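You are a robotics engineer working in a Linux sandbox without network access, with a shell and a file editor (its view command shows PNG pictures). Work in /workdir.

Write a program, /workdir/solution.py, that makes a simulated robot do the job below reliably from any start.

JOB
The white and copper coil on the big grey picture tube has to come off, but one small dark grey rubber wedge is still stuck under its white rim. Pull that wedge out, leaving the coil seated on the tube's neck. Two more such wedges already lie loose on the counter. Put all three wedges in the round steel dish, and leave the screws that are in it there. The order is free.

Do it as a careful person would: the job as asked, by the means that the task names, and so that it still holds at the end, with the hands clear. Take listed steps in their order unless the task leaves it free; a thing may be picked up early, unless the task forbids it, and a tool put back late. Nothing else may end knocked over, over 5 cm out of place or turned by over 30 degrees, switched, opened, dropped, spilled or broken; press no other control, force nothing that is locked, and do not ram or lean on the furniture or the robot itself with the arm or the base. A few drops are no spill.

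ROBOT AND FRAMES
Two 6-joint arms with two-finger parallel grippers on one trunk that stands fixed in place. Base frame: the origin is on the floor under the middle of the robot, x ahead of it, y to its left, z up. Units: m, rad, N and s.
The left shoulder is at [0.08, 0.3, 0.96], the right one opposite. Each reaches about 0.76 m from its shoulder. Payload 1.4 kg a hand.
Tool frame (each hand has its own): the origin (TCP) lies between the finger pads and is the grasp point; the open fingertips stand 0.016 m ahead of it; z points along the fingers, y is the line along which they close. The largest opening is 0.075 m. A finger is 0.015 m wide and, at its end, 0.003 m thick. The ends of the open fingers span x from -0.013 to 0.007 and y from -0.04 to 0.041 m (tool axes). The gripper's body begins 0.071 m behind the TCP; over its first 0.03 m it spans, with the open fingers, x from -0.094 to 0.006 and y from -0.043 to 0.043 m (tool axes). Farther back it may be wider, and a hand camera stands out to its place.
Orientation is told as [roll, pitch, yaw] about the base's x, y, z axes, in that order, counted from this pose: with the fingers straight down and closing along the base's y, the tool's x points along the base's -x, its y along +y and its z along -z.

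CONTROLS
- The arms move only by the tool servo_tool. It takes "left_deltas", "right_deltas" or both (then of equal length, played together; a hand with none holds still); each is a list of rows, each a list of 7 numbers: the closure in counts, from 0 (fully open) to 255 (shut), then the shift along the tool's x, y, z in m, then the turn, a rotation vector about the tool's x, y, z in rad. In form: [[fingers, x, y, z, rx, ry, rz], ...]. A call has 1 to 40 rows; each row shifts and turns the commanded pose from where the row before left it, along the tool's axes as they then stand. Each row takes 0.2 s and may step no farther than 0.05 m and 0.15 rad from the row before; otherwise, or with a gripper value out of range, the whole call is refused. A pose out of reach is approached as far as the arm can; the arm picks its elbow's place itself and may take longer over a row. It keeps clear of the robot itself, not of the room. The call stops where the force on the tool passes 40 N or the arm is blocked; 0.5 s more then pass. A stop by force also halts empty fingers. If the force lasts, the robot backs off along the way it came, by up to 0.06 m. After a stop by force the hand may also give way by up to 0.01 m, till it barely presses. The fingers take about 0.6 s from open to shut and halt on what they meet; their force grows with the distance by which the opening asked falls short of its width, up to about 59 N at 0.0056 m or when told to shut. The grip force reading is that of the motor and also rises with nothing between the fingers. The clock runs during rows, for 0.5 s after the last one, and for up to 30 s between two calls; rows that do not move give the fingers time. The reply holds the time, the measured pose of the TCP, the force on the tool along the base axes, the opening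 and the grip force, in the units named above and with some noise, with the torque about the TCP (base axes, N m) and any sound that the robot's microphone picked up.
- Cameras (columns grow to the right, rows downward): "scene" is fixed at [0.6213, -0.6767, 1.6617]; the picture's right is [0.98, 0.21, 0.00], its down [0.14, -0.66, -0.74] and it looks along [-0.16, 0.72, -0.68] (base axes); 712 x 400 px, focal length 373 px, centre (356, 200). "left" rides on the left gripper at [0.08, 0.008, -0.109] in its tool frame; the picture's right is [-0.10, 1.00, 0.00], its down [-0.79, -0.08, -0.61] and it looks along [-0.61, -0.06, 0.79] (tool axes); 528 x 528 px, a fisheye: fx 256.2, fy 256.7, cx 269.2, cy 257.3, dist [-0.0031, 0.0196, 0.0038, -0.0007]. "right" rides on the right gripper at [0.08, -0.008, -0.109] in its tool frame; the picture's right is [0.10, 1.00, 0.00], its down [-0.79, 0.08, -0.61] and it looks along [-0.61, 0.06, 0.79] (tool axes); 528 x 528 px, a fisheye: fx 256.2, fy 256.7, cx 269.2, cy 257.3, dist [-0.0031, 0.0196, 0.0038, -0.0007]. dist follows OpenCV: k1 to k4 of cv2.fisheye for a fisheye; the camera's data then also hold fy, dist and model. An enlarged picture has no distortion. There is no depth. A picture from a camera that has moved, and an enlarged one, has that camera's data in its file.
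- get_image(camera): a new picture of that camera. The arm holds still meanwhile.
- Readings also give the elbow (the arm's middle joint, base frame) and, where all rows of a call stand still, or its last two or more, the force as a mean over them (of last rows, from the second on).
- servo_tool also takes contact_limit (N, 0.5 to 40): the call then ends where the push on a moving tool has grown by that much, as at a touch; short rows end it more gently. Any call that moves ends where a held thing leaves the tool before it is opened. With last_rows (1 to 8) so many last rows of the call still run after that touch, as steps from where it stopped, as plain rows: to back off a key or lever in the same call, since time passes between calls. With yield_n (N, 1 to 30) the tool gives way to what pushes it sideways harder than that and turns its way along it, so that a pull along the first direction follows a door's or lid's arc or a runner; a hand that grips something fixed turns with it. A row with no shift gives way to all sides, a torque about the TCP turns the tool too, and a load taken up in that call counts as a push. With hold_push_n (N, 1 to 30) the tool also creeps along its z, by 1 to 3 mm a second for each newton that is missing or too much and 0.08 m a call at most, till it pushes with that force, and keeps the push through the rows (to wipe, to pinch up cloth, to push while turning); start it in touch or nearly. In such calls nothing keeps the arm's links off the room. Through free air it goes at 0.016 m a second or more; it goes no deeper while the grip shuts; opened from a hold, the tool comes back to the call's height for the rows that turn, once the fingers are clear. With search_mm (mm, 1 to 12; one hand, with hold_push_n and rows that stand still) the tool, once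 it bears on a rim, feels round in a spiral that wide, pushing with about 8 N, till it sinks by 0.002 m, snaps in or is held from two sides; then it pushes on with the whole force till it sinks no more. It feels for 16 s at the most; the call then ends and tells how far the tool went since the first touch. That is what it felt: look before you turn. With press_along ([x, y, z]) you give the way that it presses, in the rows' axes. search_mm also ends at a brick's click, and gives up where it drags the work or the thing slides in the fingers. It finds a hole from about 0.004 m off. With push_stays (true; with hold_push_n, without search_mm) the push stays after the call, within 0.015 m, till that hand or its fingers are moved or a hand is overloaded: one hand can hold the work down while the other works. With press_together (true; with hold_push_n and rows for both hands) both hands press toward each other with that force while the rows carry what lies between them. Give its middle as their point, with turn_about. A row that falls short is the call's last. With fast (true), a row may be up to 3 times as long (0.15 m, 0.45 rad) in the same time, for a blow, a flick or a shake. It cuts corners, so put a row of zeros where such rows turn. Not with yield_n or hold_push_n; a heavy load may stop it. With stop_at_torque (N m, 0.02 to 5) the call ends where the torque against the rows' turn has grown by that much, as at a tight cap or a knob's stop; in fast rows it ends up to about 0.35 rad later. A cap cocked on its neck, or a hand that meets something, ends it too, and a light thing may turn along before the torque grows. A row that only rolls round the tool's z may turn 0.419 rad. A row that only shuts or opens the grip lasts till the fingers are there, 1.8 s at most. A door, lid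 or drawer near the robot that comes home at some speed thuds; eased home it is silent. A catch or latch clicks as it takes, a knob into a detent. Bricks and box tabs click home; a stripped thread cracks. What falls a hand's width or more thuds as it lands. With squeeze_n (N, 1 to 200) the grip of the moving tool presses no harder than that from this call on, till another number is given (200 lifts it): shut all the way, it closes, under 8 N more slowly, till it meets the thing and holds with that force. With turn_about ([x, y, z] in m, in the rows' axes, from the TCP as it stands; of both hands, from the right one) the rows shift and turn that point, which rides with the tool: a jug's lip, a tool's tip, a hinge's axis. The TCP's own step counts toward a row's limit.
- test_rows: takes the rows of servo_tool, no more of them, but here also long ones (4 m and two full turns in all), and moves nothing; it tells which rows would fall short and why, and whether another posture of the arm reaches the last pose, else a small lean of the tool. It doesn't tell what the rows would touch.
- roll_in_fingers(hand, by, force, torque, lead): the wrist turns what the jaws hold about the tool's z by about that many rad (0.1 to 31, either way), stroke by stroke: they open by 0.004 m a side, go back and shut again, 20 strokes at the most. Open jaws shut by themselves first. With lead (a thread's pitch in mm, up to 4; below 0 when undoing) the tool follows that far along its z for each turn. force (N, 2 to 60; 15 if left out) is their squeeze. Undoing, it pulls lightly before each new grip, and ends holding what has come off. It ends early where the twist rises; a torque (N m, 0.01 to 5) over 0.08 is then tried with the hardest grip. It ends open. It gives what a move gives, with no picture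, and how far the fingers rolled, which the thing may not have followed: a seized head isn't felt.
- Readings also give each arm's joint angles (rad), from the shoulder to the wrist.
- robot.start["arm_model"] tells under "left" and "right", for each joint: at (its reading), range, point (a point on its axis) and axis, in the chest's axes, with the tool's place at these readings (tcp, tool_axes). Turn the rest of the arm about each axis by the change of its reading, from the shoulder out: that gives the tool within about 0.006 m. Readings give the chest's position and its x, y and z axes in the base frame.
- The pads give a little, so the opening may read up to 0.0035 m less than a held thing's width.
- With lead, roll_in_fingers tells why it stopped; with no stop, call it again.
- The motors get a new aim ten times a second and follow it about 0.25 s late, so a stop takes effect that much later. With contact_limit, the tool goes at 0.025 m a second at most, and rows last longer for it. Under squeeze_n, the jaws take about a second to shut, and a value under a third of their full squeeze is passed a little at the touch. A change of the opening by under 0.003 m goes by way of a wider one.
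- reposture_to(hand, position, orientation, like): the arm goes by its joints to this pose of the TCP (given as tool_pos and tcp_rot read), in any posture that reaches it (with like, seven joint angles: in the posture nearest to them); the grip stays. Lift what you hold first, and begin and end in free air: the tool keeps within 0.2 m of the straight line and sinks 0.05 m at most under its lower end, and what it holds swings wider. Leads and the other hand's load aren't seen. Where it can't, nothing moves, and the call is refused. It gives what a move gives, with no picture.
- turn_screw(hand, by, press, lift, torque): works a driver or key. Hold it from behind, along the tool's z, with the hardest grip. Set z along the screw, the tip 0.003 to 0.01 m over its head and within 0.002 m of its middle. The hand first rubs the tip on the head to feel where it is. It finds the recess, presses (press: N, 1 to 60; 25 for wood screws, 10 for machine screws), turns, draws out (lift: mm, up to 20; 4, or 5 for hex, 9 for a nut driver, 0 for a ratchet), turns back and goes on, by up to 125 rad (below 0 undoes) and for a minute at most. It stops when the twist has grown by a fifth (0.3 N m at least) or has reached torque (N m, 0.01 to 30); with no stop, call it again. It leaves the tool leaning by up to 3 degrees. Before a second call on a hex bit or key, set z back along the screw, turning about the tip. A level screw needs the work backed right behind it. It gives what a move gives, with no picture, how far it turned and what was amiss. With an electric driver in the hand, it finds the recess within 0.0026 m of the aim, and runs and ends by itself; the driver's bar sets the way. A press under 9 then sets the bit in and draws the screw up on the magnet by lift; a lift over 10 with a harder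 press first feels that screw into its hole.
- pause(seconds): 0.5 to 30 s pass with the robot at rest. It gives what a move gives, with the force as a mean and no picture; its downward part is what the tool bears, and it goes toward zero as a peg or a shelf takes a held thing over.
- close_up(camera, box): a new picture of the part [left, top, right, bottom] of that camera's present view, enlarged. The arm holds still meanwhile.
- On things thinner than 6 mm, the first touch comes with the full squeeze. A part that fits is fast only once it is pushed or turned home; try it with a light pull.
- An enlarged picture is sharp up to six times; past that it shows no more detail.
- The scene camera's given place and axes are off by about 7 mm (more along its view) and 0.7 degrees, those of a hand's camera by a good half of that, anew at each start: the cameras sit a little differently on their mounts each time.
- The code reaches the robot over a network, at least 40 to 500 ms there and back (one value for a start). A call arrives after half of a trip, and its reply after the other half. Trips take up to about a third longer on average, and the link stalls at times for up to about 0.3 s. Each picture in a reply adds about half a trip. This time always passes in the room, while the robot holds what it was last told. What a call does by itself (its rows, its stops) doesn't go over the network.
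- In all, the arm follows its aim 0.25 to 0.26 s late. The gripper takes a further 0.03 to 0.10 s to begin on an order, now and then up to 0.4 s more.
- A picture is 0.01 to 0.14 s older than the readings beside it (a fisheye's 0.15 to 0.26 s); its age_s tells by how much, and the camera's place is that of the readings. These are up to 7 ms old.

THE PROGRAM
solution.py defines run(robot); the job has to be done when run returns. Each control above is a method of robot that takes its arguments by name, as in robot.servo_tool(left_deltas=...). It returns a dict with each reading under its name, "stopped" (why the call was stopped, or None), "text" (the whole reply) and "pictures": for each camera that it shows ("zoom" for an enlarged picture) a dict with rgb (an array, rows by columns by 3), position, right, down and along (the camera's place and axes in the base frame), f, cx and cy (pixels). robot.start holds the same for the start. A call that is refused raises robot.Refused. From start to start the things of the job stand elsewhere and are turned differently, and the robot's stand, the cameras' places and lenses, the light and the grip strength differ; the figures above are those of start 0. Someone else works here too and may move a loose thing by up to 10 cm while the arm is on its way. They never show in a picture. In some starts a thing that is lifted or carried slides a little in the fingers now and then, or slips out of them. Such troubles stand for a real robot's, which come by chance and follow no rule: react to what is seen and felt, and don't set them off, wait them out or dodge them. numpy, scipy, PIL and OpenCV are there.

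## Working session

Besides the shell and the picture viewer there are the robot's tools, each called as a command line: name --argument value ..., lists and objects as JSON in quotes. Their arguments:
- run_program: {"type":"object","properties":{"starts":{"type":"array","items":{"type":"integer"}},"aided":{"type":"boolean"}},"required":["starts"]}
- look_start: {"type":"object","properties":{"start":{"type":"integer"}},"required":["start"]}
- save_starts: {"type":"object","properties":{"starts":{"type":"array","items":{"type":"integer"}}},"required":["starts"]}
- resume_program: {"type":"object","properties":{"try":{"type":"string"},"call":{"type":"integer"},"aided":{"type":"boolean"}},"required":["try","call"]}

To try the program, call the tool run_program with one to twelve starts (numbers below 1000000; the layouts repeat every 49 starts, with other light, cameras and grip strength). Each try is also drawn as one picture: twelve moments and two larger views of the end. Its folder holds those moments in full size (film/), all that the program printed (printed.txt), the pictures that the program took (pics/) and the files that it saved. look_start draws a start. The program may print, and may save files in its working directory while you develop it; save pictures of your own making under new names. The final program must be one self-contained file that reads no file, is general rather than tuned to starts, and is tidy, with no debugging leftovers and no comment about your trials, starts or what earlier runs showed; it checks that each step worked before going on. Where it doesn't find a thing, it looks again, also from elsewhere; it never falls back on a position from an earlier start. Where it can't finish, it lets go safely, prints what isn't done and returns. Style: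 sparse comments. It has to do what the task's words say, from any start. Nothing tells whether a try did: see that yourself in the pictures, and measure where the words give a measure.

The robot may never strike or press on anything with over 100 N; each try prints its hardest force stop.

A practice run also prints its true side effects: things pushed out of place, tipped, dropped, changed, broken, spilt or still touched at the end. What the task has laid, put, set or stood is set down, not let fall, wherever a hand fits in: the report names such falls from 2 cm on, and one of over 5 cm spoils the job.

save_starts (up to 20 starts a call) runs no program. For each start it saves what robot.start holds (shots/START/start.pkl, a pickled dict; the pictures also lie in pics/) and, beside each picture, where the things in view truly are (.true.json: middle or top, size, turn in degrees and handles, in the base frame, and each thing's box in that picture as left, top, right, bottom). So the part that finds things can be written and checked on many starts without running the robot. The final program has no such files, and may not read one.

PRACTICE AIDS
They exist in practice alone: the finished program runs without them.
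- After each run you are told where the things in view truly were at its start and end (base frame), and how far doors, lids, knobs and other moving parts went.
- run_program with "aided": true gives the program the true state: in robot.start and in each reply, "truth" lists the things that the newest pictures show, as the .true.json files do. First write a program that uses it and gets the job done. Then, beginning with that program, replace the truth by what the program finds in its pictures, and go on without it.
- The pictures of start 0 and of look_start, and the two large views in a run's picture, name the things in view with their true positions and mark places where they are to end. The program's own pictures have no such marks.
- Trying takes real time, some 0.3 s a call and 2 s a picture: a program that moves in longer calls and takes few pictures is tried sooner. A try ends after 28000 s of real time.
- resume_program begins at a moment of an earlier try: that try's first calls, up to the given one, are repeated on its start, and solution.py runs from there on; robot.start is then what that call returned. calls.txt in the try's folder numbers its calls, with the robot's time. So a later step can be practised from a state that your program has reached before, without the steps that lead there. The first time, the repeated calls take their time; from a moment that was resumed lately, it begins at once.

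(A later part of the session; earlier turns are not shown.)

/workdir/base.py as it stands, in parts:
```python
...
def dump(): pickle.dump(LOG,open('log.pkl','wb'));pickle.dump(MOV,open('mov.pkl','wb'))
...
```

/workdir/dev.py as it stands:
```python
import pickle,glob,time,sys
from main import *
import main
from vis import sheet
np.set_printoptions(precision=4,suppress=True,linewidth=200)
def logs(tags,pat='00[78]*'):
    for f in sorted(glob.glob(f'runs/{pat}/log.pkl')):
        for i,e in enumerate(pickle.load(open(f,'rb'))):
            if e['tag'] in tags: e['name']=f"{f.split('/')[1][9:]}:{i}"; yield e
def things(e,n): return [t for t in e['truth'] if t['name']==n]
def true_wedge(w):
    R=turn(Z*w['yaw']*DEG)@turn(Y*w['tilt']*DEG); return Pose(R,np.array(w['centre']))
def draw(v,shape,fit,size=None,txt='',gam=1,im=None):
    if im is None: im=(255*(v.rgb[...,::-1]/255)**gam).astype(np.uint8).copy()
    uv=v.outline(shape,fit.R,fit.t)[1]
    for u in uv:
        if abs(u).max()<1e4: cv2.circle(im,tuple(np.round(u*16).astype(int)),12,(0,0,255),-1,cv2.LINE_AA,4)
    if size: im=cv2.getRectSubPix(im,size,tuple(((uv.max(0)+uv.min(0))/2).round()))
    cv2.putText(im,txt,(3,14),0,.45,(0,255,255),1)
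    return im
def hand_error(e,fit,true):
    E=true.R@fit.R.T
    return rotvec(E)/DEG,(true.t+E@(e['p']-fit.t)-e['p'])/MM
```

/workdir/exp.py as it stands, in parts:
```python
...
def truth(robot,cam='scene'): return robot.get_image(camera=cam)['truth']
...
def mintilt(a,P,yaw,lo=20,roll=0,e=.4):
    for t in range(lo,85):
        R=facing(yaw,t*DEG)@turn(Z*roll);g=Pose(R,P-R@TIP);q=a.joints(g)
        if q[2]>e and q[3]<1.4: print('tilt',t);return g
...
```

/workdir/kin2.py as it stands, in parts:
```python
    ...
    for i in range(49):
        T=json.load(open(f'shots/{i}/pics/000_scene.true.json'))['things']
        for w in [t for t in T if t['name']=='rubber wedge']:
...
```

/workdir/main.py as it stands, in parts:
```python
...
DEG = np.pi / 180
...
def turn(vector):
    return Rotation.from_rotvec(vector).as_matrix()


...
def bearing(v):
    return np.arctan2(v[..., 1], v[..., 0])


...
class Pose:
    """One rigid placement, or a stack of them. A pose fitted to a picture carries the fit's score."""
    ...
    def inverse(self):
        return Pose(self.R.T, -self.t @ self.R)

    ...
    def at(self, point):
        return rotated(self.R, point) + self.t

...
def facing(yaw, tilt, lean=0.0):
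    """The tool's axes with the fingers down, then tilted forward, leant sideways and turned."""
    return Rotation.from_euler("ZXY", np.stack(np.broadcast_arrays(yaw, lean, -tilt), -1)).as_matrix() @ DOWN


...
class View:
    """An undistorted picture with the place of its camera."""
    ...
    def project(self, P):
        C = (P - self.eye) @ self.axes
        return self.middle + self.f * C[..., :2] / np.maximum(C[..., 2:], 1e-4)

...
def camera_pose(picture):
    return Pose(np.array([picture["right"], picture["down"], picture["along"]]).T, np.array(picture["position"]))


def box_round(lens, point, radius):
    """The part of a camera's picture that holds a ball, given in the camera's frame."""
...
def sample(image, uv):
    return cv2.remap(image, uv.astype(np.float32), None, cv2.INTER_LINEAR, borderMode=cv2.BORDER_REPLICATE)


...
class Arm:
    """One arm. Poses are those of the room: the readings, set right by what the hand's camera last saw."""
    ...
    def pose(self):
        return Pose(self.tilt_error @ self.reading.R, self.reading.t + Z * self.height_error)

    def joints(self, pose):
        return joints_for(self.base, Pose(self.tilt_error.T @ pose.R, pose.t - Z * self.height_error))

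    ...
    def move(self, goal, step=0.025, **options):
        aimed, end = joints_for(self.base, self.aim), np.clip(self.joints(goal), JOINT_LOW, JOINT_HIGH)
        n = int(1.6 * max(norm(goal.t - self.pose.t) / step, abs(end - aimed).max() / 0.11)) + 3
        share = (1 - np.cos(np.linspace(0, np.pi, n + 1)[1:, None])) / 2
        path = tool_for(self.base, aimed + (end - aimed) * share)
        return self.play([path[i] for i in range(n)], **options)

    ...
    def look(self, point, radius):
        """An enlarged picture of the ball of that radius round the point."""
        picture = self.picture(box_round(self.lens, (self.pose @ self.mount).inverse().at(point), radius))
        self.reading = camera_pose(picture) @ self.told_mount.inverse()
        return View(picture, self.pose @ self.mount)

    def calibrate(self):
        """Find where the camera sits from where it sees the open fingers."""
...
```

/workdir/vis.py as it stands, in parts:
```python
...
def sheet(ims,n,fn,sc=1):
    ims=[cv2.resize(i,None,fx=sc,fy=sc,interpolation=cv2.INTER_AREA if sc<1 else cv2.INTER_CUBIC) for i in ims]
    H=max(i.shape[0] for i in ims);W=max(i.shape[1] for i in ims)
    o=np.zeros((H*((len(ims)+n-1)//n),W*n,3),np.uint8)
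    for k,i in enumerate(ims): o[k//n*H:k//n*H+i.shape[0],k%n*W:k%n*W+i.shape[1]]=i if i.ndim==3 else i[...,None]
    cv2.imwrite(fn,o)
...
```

View /workdir/v/b.png

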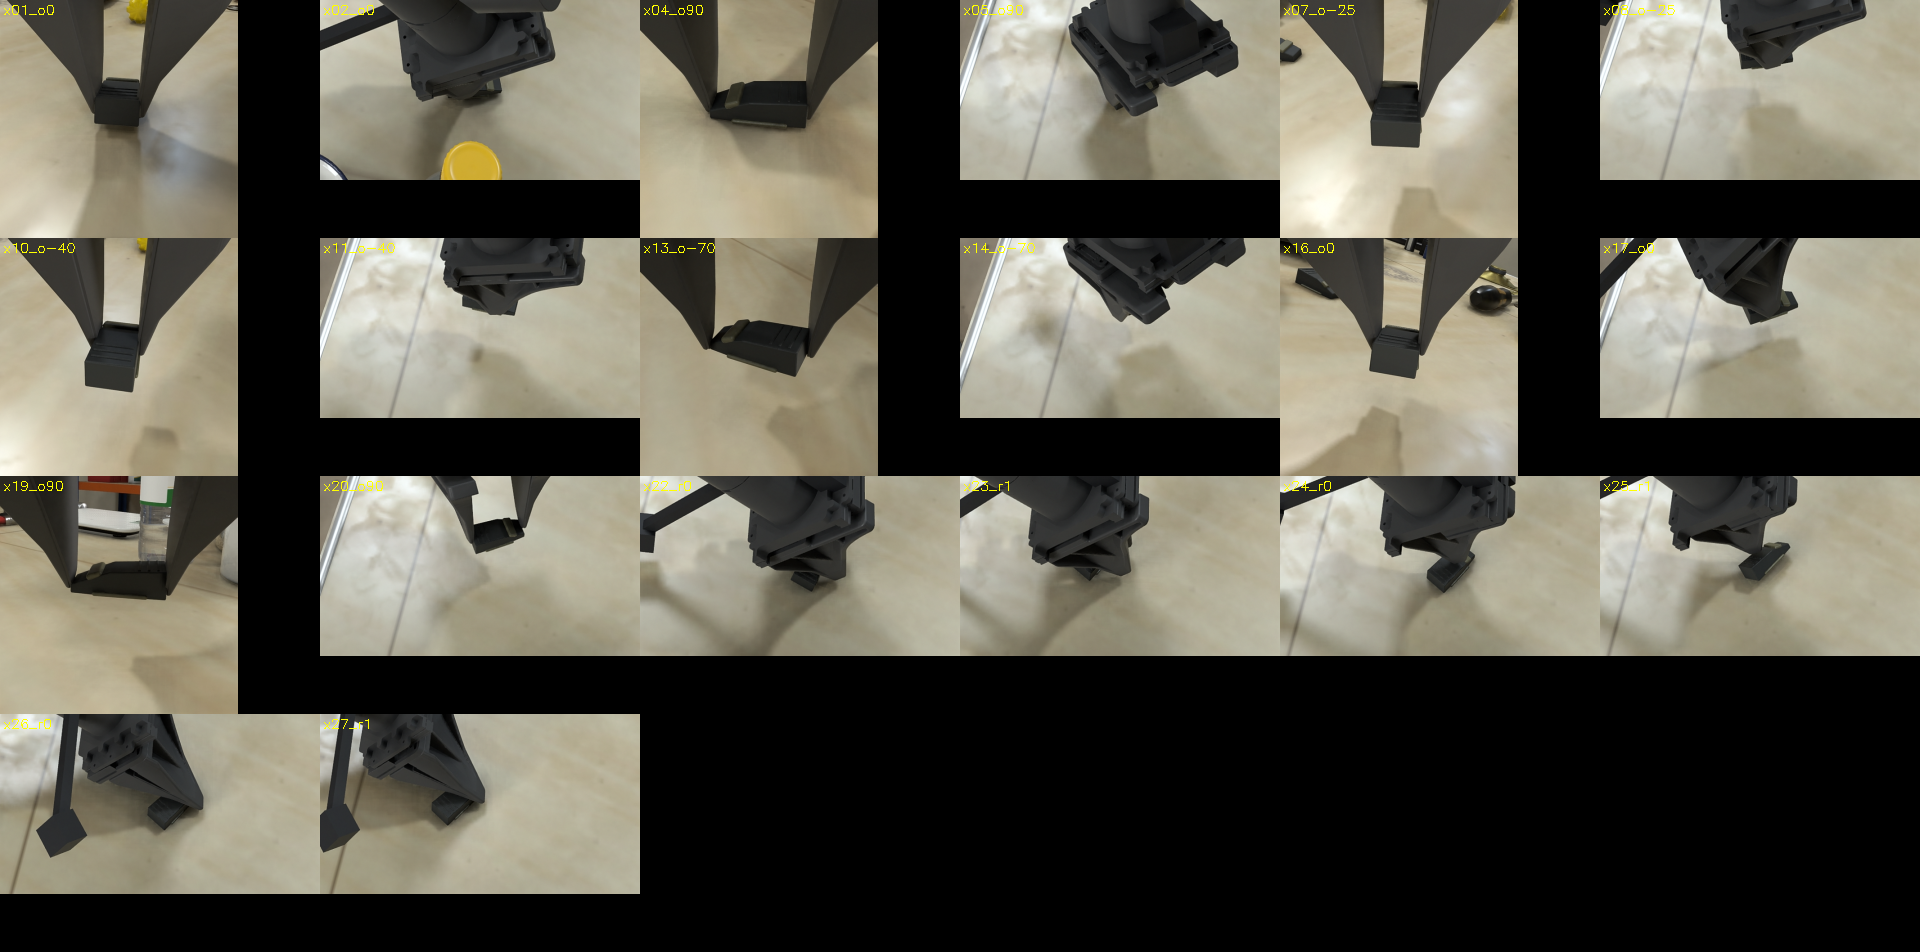

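```bash
cd /workdir && cat >> exp.py <<'E'
LOG=[]
def keep(robot,tag,v,a=None):
    v.rgb=v.rgb.astype(np.uint8);LOG.append(dict(tag=tag,pic=dict(rgb=v.rgb,f=v.f,cx=v.middle[0]+.5,cy=v.middle[1]+.5,position=v.eye,right=v.axes[:,0],down=v.axes[:,1],along=v.axes[:,2]),truth=truth(robot),p=a and a.pose.t,R=a and a.pose.R,side=a.side if a else 'scene'))
def scene(robot,P,r):
    L=robot.start['pictures']['scene'];return View(robot.close_up(camera='scene',box=box_round(L,camera_pose(L).inverse().at(P),r))['pictures']['zoom'])
E
cat > body.py <<'E'
def run(robot):
    D=np.array([t for t in robot.start['truth'] if t['name']=='steel parts dish'][0]['centre']);D[2]=.9
    keep(robot,'tube',scene(robot,D+[.22,.3,.12],.24));keep(robot,'dish',scene(robot,D+Z*.02,.05))
    for side,sg in(('right',-1),('left',1)):
        a=Arm(robot,side);a.calibrate()
        a.move(Pose(facing(0,15*DEG),np.array([.33,.3*sg,1.03])));a.move(Pose(facing(-sg*8*DEG,42*DEG),np.array([.38,.25*sg,1.22])));a.calibrate();print(a.joints(a.pose))
        keep(robot,'all',a.look(np.array([.6,.15*sg,.95]),.45),a)
        keep(robot,'dish',a.look(D+Z*.02,.11),a)
        if sg<0: keep(robot,'mug',a.look(D+[0,-.395,.04],.1),a);keep(robot,'bottle',a.look(D+[.12,-.395,.1],.14),a)
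        keep(robot,'tube',a.look(D+[.22,.3,.1],.3),a);keep(robot,'coil',a.look(D+[.22,.3,.2],.12),a)
        g=mintilt(a,D+Z*.09,bearing(D-a.base),20);a.move(g);keep(robot,'dish2',a.look(D+Z*.02,.1),a);keep(robot,'screw',a.look(D+Z*.02,.05),a)
        a.move(Pose(facing(-sg*8*DEG,42*DEG),np.array([.38,.25*sg,1.22])))
    pickle.dump(LOG,open('log.pkl','wb'))
E
cat main.py exp.py body.py > solution.py
python3 - <<'E'
import pickle,numpy as np
for i in range(60):
    p=pickle.load(open(f'shots/{i}/start.pkl','rb'))['pictures']['scene'];print(i,np.round(p['position'],1),end='; ')
E
```

```text
0 [ 0.6 -0.7  1.7]; 1 [ 0.2 -0.5  1.8]; 2 [ 0.1 -0.8  2. ]; 3 [ 0.6 -0.6  1.7]; 4 [0.2 0.6 1.6]; 5 [0.3 0.5 1.7]; 6 [0.7 0.6 1.7]; 7 [0.8 0.7 1.6]; 8 [ 0.6 -0.6  1.8]; 9 [1.1 0.  1.7]; 10 [0.8 0.6 1.6]; 11 [0.1 0.6 1.7]; 12 [0.2 0.5 1.8]; 13 [ 0.  -0.4  1.8]; 14 [ 1.1 -0.2  1.7]; 15 [ 0.8 -0.5  1.7]; 16 [ 0.1 -0.6  1.6]; 17 [0.1 0.8 1.9]; 18 [0.1 0.5 1.7]; 19 [0.8 0.5 1.8]; 20 [0.1 0.5 1.6]; 21 [ 1.2 -0.2  1.5]; 22 [1.  0.2 1.8]; 23 [-0.2  0.7  1.9]; 24 [ 0.2 -0.7  1.6]; 25 [ 1.2 -0.3  1.6]; 26 [ 0.3 -0.7  1.6]; 27 [0.6 0.7 1.6]; 28 [ 0.1 -0.6  2.1]; 29 [0.2 0.5 1.7]; 30 [ 0.2 -0.6  1.6]; 31 [0.1 0.5 1.8]; 32 [0.  0.7 2. ]; 33 [0.3 0.6 1.6]; 34 [-0.1  0.7  1.9]; 35 [ 0.1 -0.6  1.7]; 36 [ 0.  -0.7  2. ]; 37 [ 0.  -0.4  1.7]; 38 [0.1 0.6 1.6]; 39 [0.3 0.6 1.8]; 40 [0.2 0.5 1.8]; 41 [0.  0.6 2. ]; 42 [0.2 0.7 1.6]; 43 [ 0.2 -0.5  1.7]; 44 [0.2 0.7 1.6]; 45 [0.8 0.6 1.7]; 46 [-0.  -0.4  1.7]; 47 [ 0.8 -0.7  1.6]; 48 [0.8 0.6 1.5]; 49 [0.2 0.6 1.7]; 50 [0.3 0.7 1.6]; 51 [ 1.1 -0.4  1.5]; 52 [0.1 0.6 1.6]; 53 [ 1.  -0.3  1.8]; 54 [0.9 0.4 1.8]; 55 [ 0.  -0.8  1.9]; 56 [ 0.8 -0.6  1.6]; 57 [0.  0.7 2. ]; 58 [0.1 0.6 1.7]; 59 [ 1.1 -0.3  1.7]; 
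```

run_program --starts '[22,4,9,31]' --aided true

```text
start 22: the program ran to its end; ended at 48 s after 44 calls; force stops 0; side effects: none; picture: runs/014_start22/film.png
truly, at the start (base frame, m): rubber wedge middle [0.701, 0.169, 1.05], turned -167.0 degrees; steel parts dish middle [0.57, -0.11, 0.921], turned -90.0 degrees; rubber wedge middle [0.735, -0.268, 0.907], turned -86.0 degrees; rubber wedge middle [0.578, -0.226, 0.906], turned -114.0 degrees; tube screw middle [0.57, -0.136, 0.925], turned -90.0 degrees; tube screw middle [0.547, -0.097, 0.925], turned -10.0 degrees; enamel mug middle [0.57, -0.505, 0.94], turned -180.0 degrees; tube screw middle [0.593, -0.097, 0.925], turned -50.0 degrees; water bottle middle [0.69, -0.505, 1.006], turned -90.0 degrees; stove kettle middle [0.595, -0.655, 1.012], turned 180.0 degrees; picture tube middle [0.816, 0.2, 1.066], turned -60.0 degrees; kettle lid middle [0.578, -0.655, 1.037], turned 180.0 degrees; lid middle [0.69, -0.505, 1.11], turned -90.0 degrees
truly, at the end (base frame, m): rubber wedge middle [0.701, 0.169, 1.05], turned -167.0 degrees; steel parts dish middle [0.57, -0.11, 0.921], turned -90.0 degrees; rubber wedge middle [0.735, -0.268, 0.907], turned -86.0 degrees; rubber wedge middle [0.578, -0.226, 0.906], turned -114.0 degrees; tube screw middle [0.57, -0.136, 0.925], turned -90.0 degrees; tube screw middle [0.547, -0.097, 0.925], turned -10.0 degrees; tube screw middle [0.593, -0.097, 0.925], turned -50.0 degrees; lid middle [0.69, -0.505, 1.11], turned -90.0 degrees; yoke clamp screw middle [0.794, 0.164, 1.159], turned to 0.0 degrees (shut 0.0, open 1080.0); deflection yoke middle [0.79, 0.19, 1.11], turned -60.0 degrees; enamel mug middle [0.57, -0.505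, 0.94], turned -180.0 degrees
truly, parts that move: yoke clamp screw turns from 0 (shut) to 1080 (open) degrees: 0 at the start, 0 to 0 on the way, 0 at the end
[ 0.1597  0.1167  0.4998  1.5051 -0.0171  0.0133]
tilt 33
[-0.1554  0.1119  0.5157  1.4969  0.0108 -0.011 ]
tilt 54

start 4: the program ran to its end; ended at 42 s after 44 calls; force stops 0; side effects: none; picture: runs/014_start4/film.png
truly, at the start (base frame, m): rubber wedge middle [0.701, 0.219, 1.05], turned -167.0 degrees; steel parts dish middle [0.57, -0.06, 0.921], turned -90.0 degrees; rubber wedge middle [0.696, -0.109, 0.907], turned 41.0 degrees; rubber wedge middle [0.633, -0.273, 0.906], turned -1.0 degrees; enamel mug middle [0.57, -0.455, 0.94], turned -180.0 degrees; tube screw middle [0.57, -0.086, 0.925], turned -90.0 degrees; tube screw middle [0.547, -0.047, 0.925], turned -10.0 degrees; tube screw middle [0.593, -0.047, 0.925], turned -50.0 degrees; water bottle middle [0.69, -0.455, 1.006], turned -90.0 degrees; stove kettle middle [0.595, -0.605, 1.012], turned 180.0 degrees; kettle lid middle [0.578, -0.605, 1.037], turned 180.0 degrees; lid middle [0.69, -0.455, 1.11], turned -90.0 degrees; picture tube middle [0.816, 0.25, 1.066], turned -60.0 degrees; deflection yoke middle [0.79, 0.24, 1.11], turned -60.0 degrees; degaussing lead middle [0.829, 0.301, 1.006]
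truly, at the end (base frame, m): rubber wedge middle [0.701, 0.219, 1.05], turned -167.0 degrees; steel parts dish middle [0.57, -0.06, 0.921], turned -90.0 degrees; rubber wedge middle [0.696, -0.109, 0.907], turned 41.0 degrees; rubber wedge middle [0.633, -0.273, 0.906], turned -1.0 degrees; lid middle [0.69, -0.455, 1.11], turned -90.0 degrees; tube screw middle [0.57, -0.086, 0.925], turned -90.0 degrees; tube screw middle [0.547, -0.047, 0.925], turned -10.0 degrees; enamel mug middle [0.57, -0.455, 0.94], turned -180.0 degrees; tube screw middle [0.593, -0.047, 0.925], turned -50.0 degrees; deflection yoke middle [0.79, 0.24, 1.11], turned -60.0 degrees; water bottle middle [0.69, -0.455, 1.006], turned -90.0 degrees; kettle lid middle [0.578, -0.605, 1.037], turned 180.0 degrees
truly, parts that move: yoke clamp screw turns from 0 (shut) to 1080 (open) degrees: 0 at the start, 0 to 0 on the way, 0 at the end
[ 0.1558  0.1102  0.5098  1.4954 -0.0106  0.0126]
tilt 37
[-0.1554  0.117   0.497   1.5035  0.0123 -0.0123]
tilt 48

start 9: the program ran to its end; ended at 41 s after 44 calls; force stops 0; side effects: none; picture: runs/014_start9/film.png
truly, at the start (base frame, m): rubber wedge middle [0.651, 0.219, 1.05], turned -167.0 degrees; steel parts dish middle [0.52, -0.06, 0.921], turned -90.0 degrees; rubber wedge middle [0.678, -0.16, 0.907], turned 81.0 degrees; rubber wedge middle [0.574, -0.323, 0.906], turned 71.0 degrees; enamel mug middle [0.52, -0.455, 0.94], turned -180.0 degrees; tube screw middle [0.52, -0.086, 0.925], turned -90.0 degrees; tube screw middle [0.497, -0.047, 0.925], turned -10.0 degrees; tube screw middle [0.543, -0.047, 0.925], turned -50.0 degrees; water bottle middle [0.64, -0.455, 1.006], turned -90.0 degrees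; stove kettle middle [0.545, -0.605, 1.012], turned 180.0 degrees; kettle lid middle [0.528, -0.605, 1.037], turned 180.0 degrees; lid middle [0.64, -0.455, 1.11], turned -90.0 degrees; picture tube middle [0.766, 0.25, 1.066], turned -60.0 degrees
truly, at the end (base frame, m): rubber wedge middle [0.651, 0.219, 1.05], turned -167.0 degrees; steel parts dish middle [0.52, -0.06, 0.921], turned -90.0 degrees; rubber wedge middle [0.678, -0.16, 0.907], turned 81.0 degrees; rubber wedge middle [0.574, -0.323, 0.906], turned 71.0 degrees; lid middle [0.64, -0.455, 1.11], turned -90.0 degrees; yoke clamp screw middle [0.744, 0.214, 1.159], turned to 0.0 degrees (shut 0.0, open 1080.0); tube screw middle [0.52, -0.086, 0.925], turned -90.0 degrees; deflection yoke middle [0.74, 0.24, 1.11], turned -60.0 degrees; tube screw middle [0.497, -0.047, 0.925], turned -10.0 degrees; enamel mug middle [0.52, -0.455, 0.94], turned -180.0 degrees; tube screw middle [0.543, -0.047, 0.925], turned -50.0 degrees; water bottle middle [0.64, -0.455, 1.006], turned -90.0 degrees; kettle lid middle [0.528, -0.605, 1.037], turned 180.0 degrees; picture tube middle [0.766, 0.25, 1.066], turned -60.0 degrees
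truly, parts that move: yoke clamp screw turns from 0 (shut) to 1080 (open) degrees: 0 at the start, 0 to 0 on the way, 0 at the end
[ 0.1548  0.1101  0.5115  1.4958 -0.0093  0.0133]
tilt 28
[-0.158   0.1112  0.5088  1.4975  0.0141 -0.0142]
tilt 40

start 31: the program ran to its end; ended at 45 s after 44 calls; force stops 0; side effects: none; picture: runs/014_start31/film.png
truly, at the start (base frame, m): rubber wedge middle [0.651, 0.319, 1.05], turned -167.0 degrees; steel parts dish middle [0.52, 0.04, 0.921], turned -90.0 degrees; rubber wedge middle [0.684, -0.13, 0.907], turned 164.0 degrees; rubber wedge middle [0.549, -0.181, 0.906], turned -133.0 degrees; enamel mug middle [0.52, -0.355, 0.94], turned -180.0 degrees; tube screw middle [0.497, 0.053, 0.925], turned -10.0 degrees; stove kettle middle [0.545, -0.505, 1.012], turned 180.0 degrees; kettle lid middle [0.528, -0.505, 1.037], turned 180.0 degrees; tube screw middle [0.543, 0.053, 0.925], turned -50.0 degrees; water bottle middle [0.64, -0.355, 1.006], turned -90.0 degrees; tube screw middle [0.52, 0.014, 0.925], turned -90.0 degrees; lid middle [0.64, -0.355, 1.11], turned -90.0 degrees; picture tube middle [0.766, 0.35, 1.066], turned -60.0 degrees
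truly, at the end (base frame, m): rubber wedge middle [0.651, 0.319, 1.05], turned -167.0 degrees; steel parts dish middle [0.52, 0.04, 0.921], turned -90.0 degrees; rubber wedge middle [0.684, -0.13, 0.907], turned 164.0 degrees; rubber wedge middle [0.549, -0.181, 0.906], turned -133.0 degrees; lid middle [0.64, -0.355, 1.11], turned -90.0 degrees; enamel mug middle [0.52, -0.355, 0.94], turned -180.0 degrees; kettle lid middle [0.528, -0.505, 1.037], turned 180.0 degrees; water bottle middle [0.64, -0.355, 1.006], turned -90.0 degrees; tube screw middle [0.497, 0.053, 0.925], turned -10.0 degrees; deflection yoke middle [0.74, 0.34, 1.11], turned -60.0 degrees; stove kettle middle [0.545, -0.505, 1.012], turned 180.0 degrees; tube screw middle [0.543, 0.053, 0.925], turned -50.0 degrees; tube screw middle [0.52, 0.014, 0.925], turned -90.0 degrees; picture tube middle [0.766, 0.35, 1.066], turned -60.0 degrees
truly, parts that move: yoke clamp screw turns from 0 (shut) to 1080 (open) degrees: 0 at the start, 0 to 0 on the way, 0 at the end
[ 0.1584  0.1097  0.5072  1.4956 -0.0125  0.0144]
tilt 38
[-0.1577  0.113   0.5082  1.4952  0.0119 -0.0139]
tilt 30
```

```bash
cd /workdir && cat > s1.py <<'E'
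from dev import *
ims=[]
for e in logs(('tube','coil','mug','bottle','screw','all'),'014_start[39]*'):
    if e['side']=='scene' or (e['side']=='right' and e['tag'] in('coil','tube')) or (e['side']=='left' and e['tag']=='all'):continue
    if e['name'].startswith('9') and e['tag'] in('all','coil'): continue
    im=e['pic']['rgb'][::-1,::-1,::-1].copy(); cv2.putText(im,e['name']+e['tag']+e['side'],(3,18),0,.6,(0,255,255),1); ims.append(im)
sheet(ims,4,'v/a.png',.9)
from vis import line
ims=[]
for e in logs(('tube',),'014*'):
    if e['side']!='scene':continue
    v=View(e['pic']);K=[t for t in things(e,'rubber wedge') if t['tilt']][0];C=Pose(turn(Z*-60*DEG),np.array(K['centre'])+[.089,.021,-.15])
    a=np.arange(-.24,.24,.001);A,B=np.meshgrid(a,-a[30:-30]);g=(255*(v.rgb[...,::-1]/255)**.6).astype(np.float32)
    im=sample(g,v.project(np.dstack([A,B,0*A+.05])@C.R.T+C.t));im[10::50,::3]=(0,0,255);im[::3,40::50]=(0,0,255);ims.append(im.astype(np.uint8))
sheet(ims,4,'v/b.png')
E
python3 s1.py
```

```text
(no output)
```

View /workdir/v/a.png

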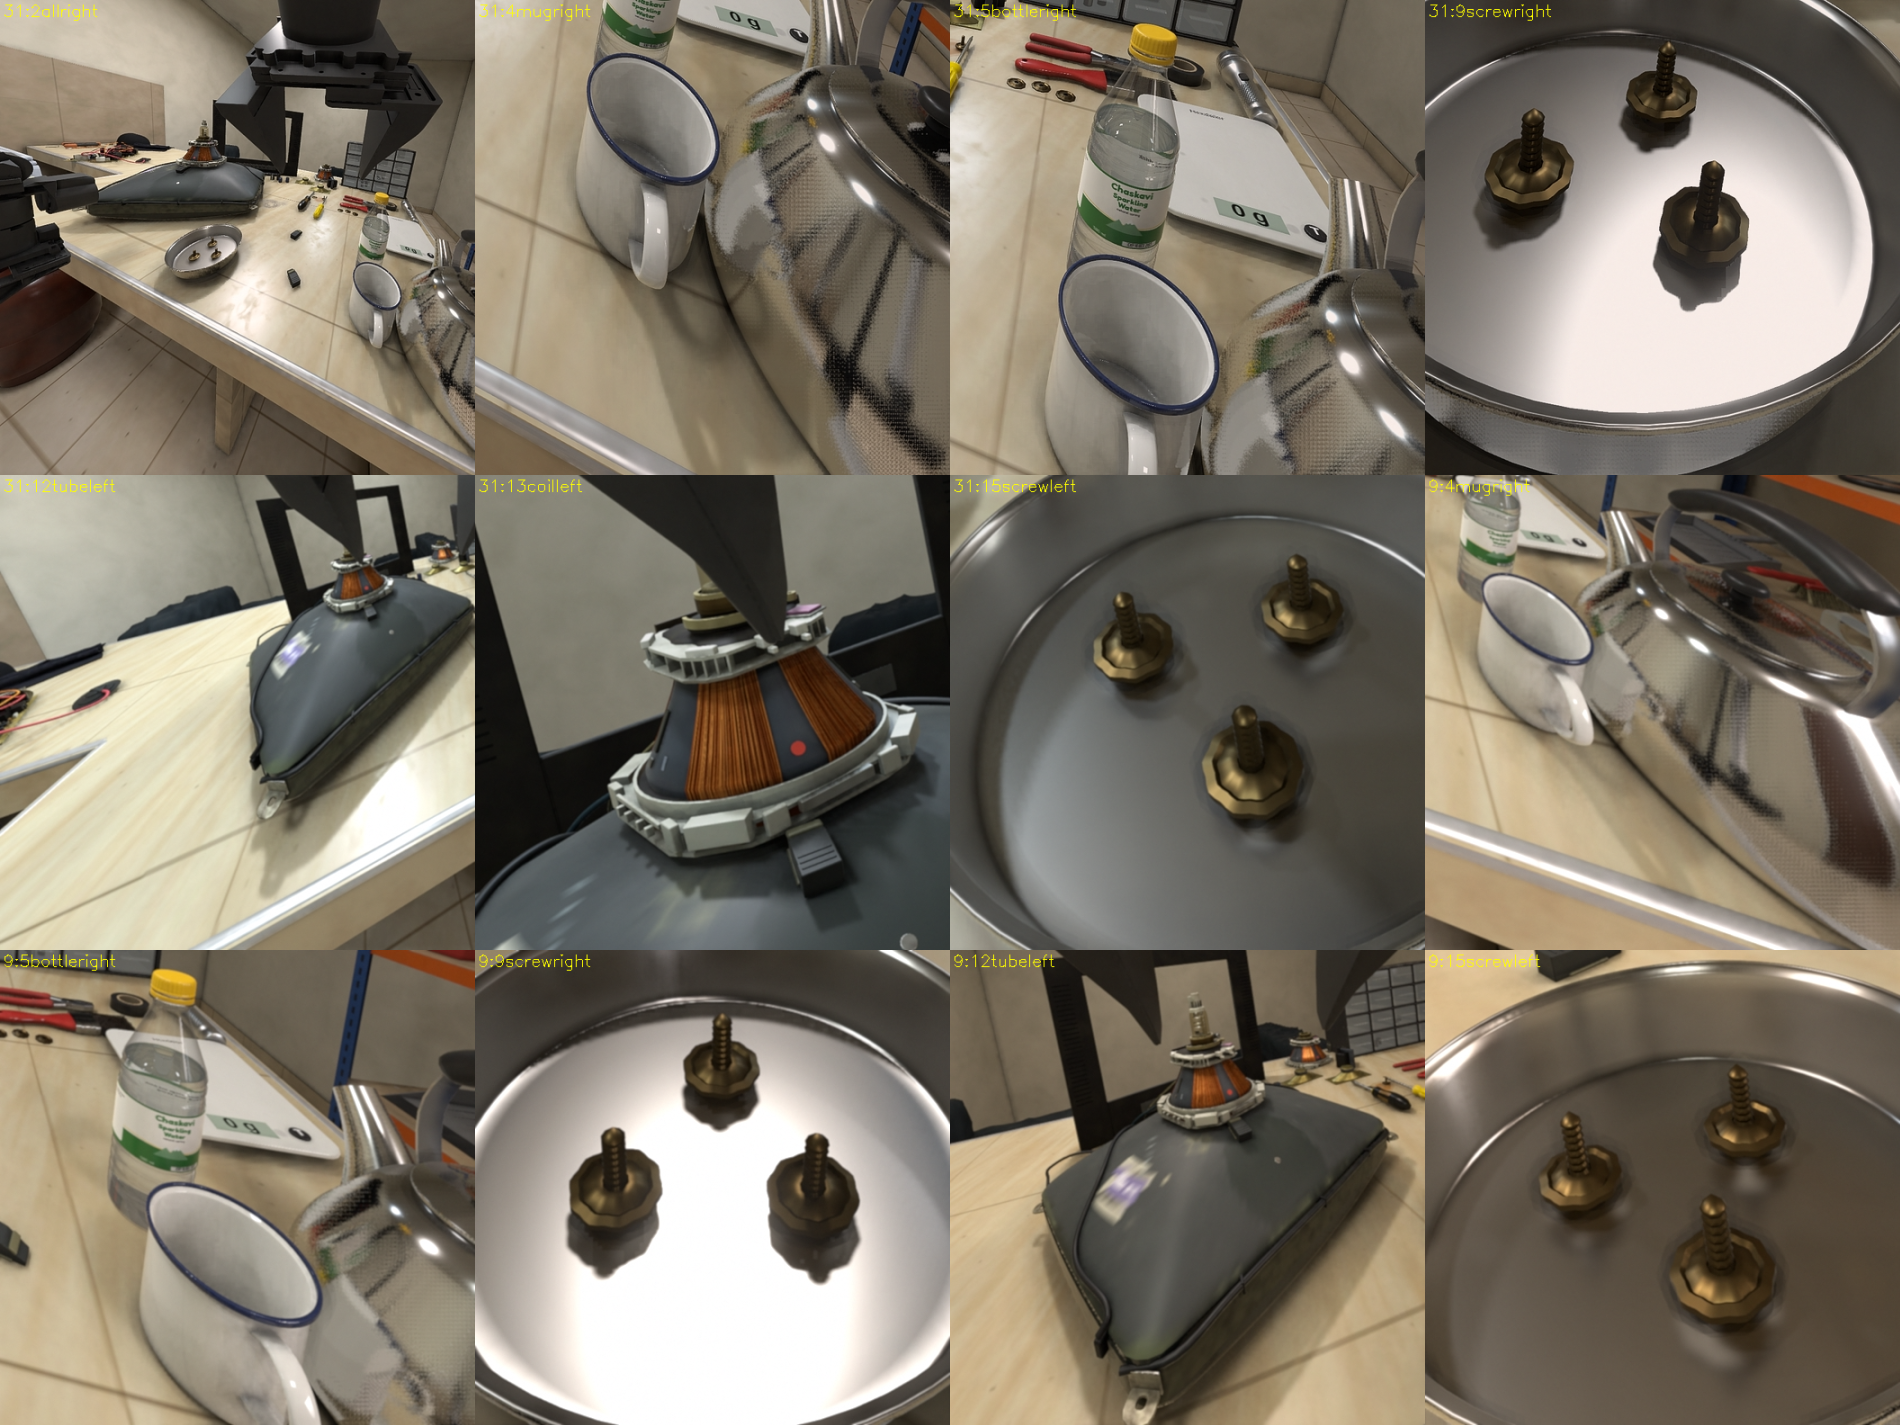

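View /workdir/v/b.png

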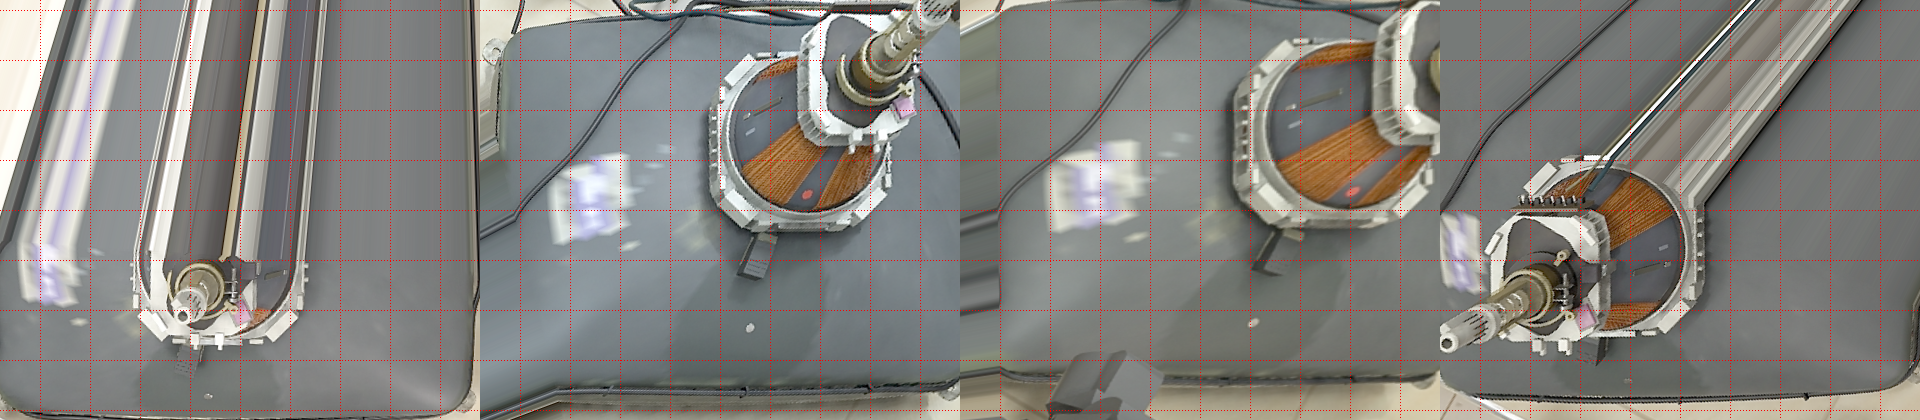

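```bash
cd /workdir && cat > s5.py <<'E'
from dev import *
import json
ims=[]
S=[]
for i in range(60):
    st=pickle.load(open(f'shots/{i}/start.pkl','rb'));T=json.load(open(f'shots/{i}/pics/000_scene.true.json'))['things']
    D=np.array([t for t in T if t['name']=='steel parts dish'][0]['centre']);D[2]=.9
    v=View(st['pictures']['scene']);tt=[t for t in T if t['name'] in('rubber wedge','tube screw','lid') and min(t['box'])>1 and t['box'][2]<710 and t['box'][3]<398]
    P=np.array([t['centre'] for t in tt]);U=np.array([[(t['box'][0]+t['box'][2])/2-.5,(t['box'][1]+t['box'][3])/2-.5] for t in tt]);A,E=v.axes,v.eye
    def res(x):
        v.axes=turn(x[:3])@A;v.eye=E+x[3:];return np.r_[(v.project(P)-U).ravel()/.7,x[:3]/.012,x[3:]/.008]
    res(least_squares(res,np.zeros(6),loss='soft_l1').x);S.append((v,Pose(turn(Z*-60*DEG),D+[.22,.3,0])))
a=np.arange(-.3,.3,.001);A,B=np.meshgrid(a,-a[50:-50])
for z in(.0,.03,.06,.08,.11,.14):
    im=np.median([sample(v.rgb[...,::-1].copy(),v.project(np.dstack([A,B,0*A+z])@C.R.T+C.t)) for v,C in S],0);im=(255*(im/255)**.7).astype(np.uint8)
    im[::50,::4]=(0,0,255);im[::4,::50]=(0,0,255);cv2.putText(im,str(z),(3,18),0,.6,(0,255,255),1);ims.append(im)
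sheet(ims,3,'v/a.png')
E
python3 s5.py
```

```text
(no output)
```

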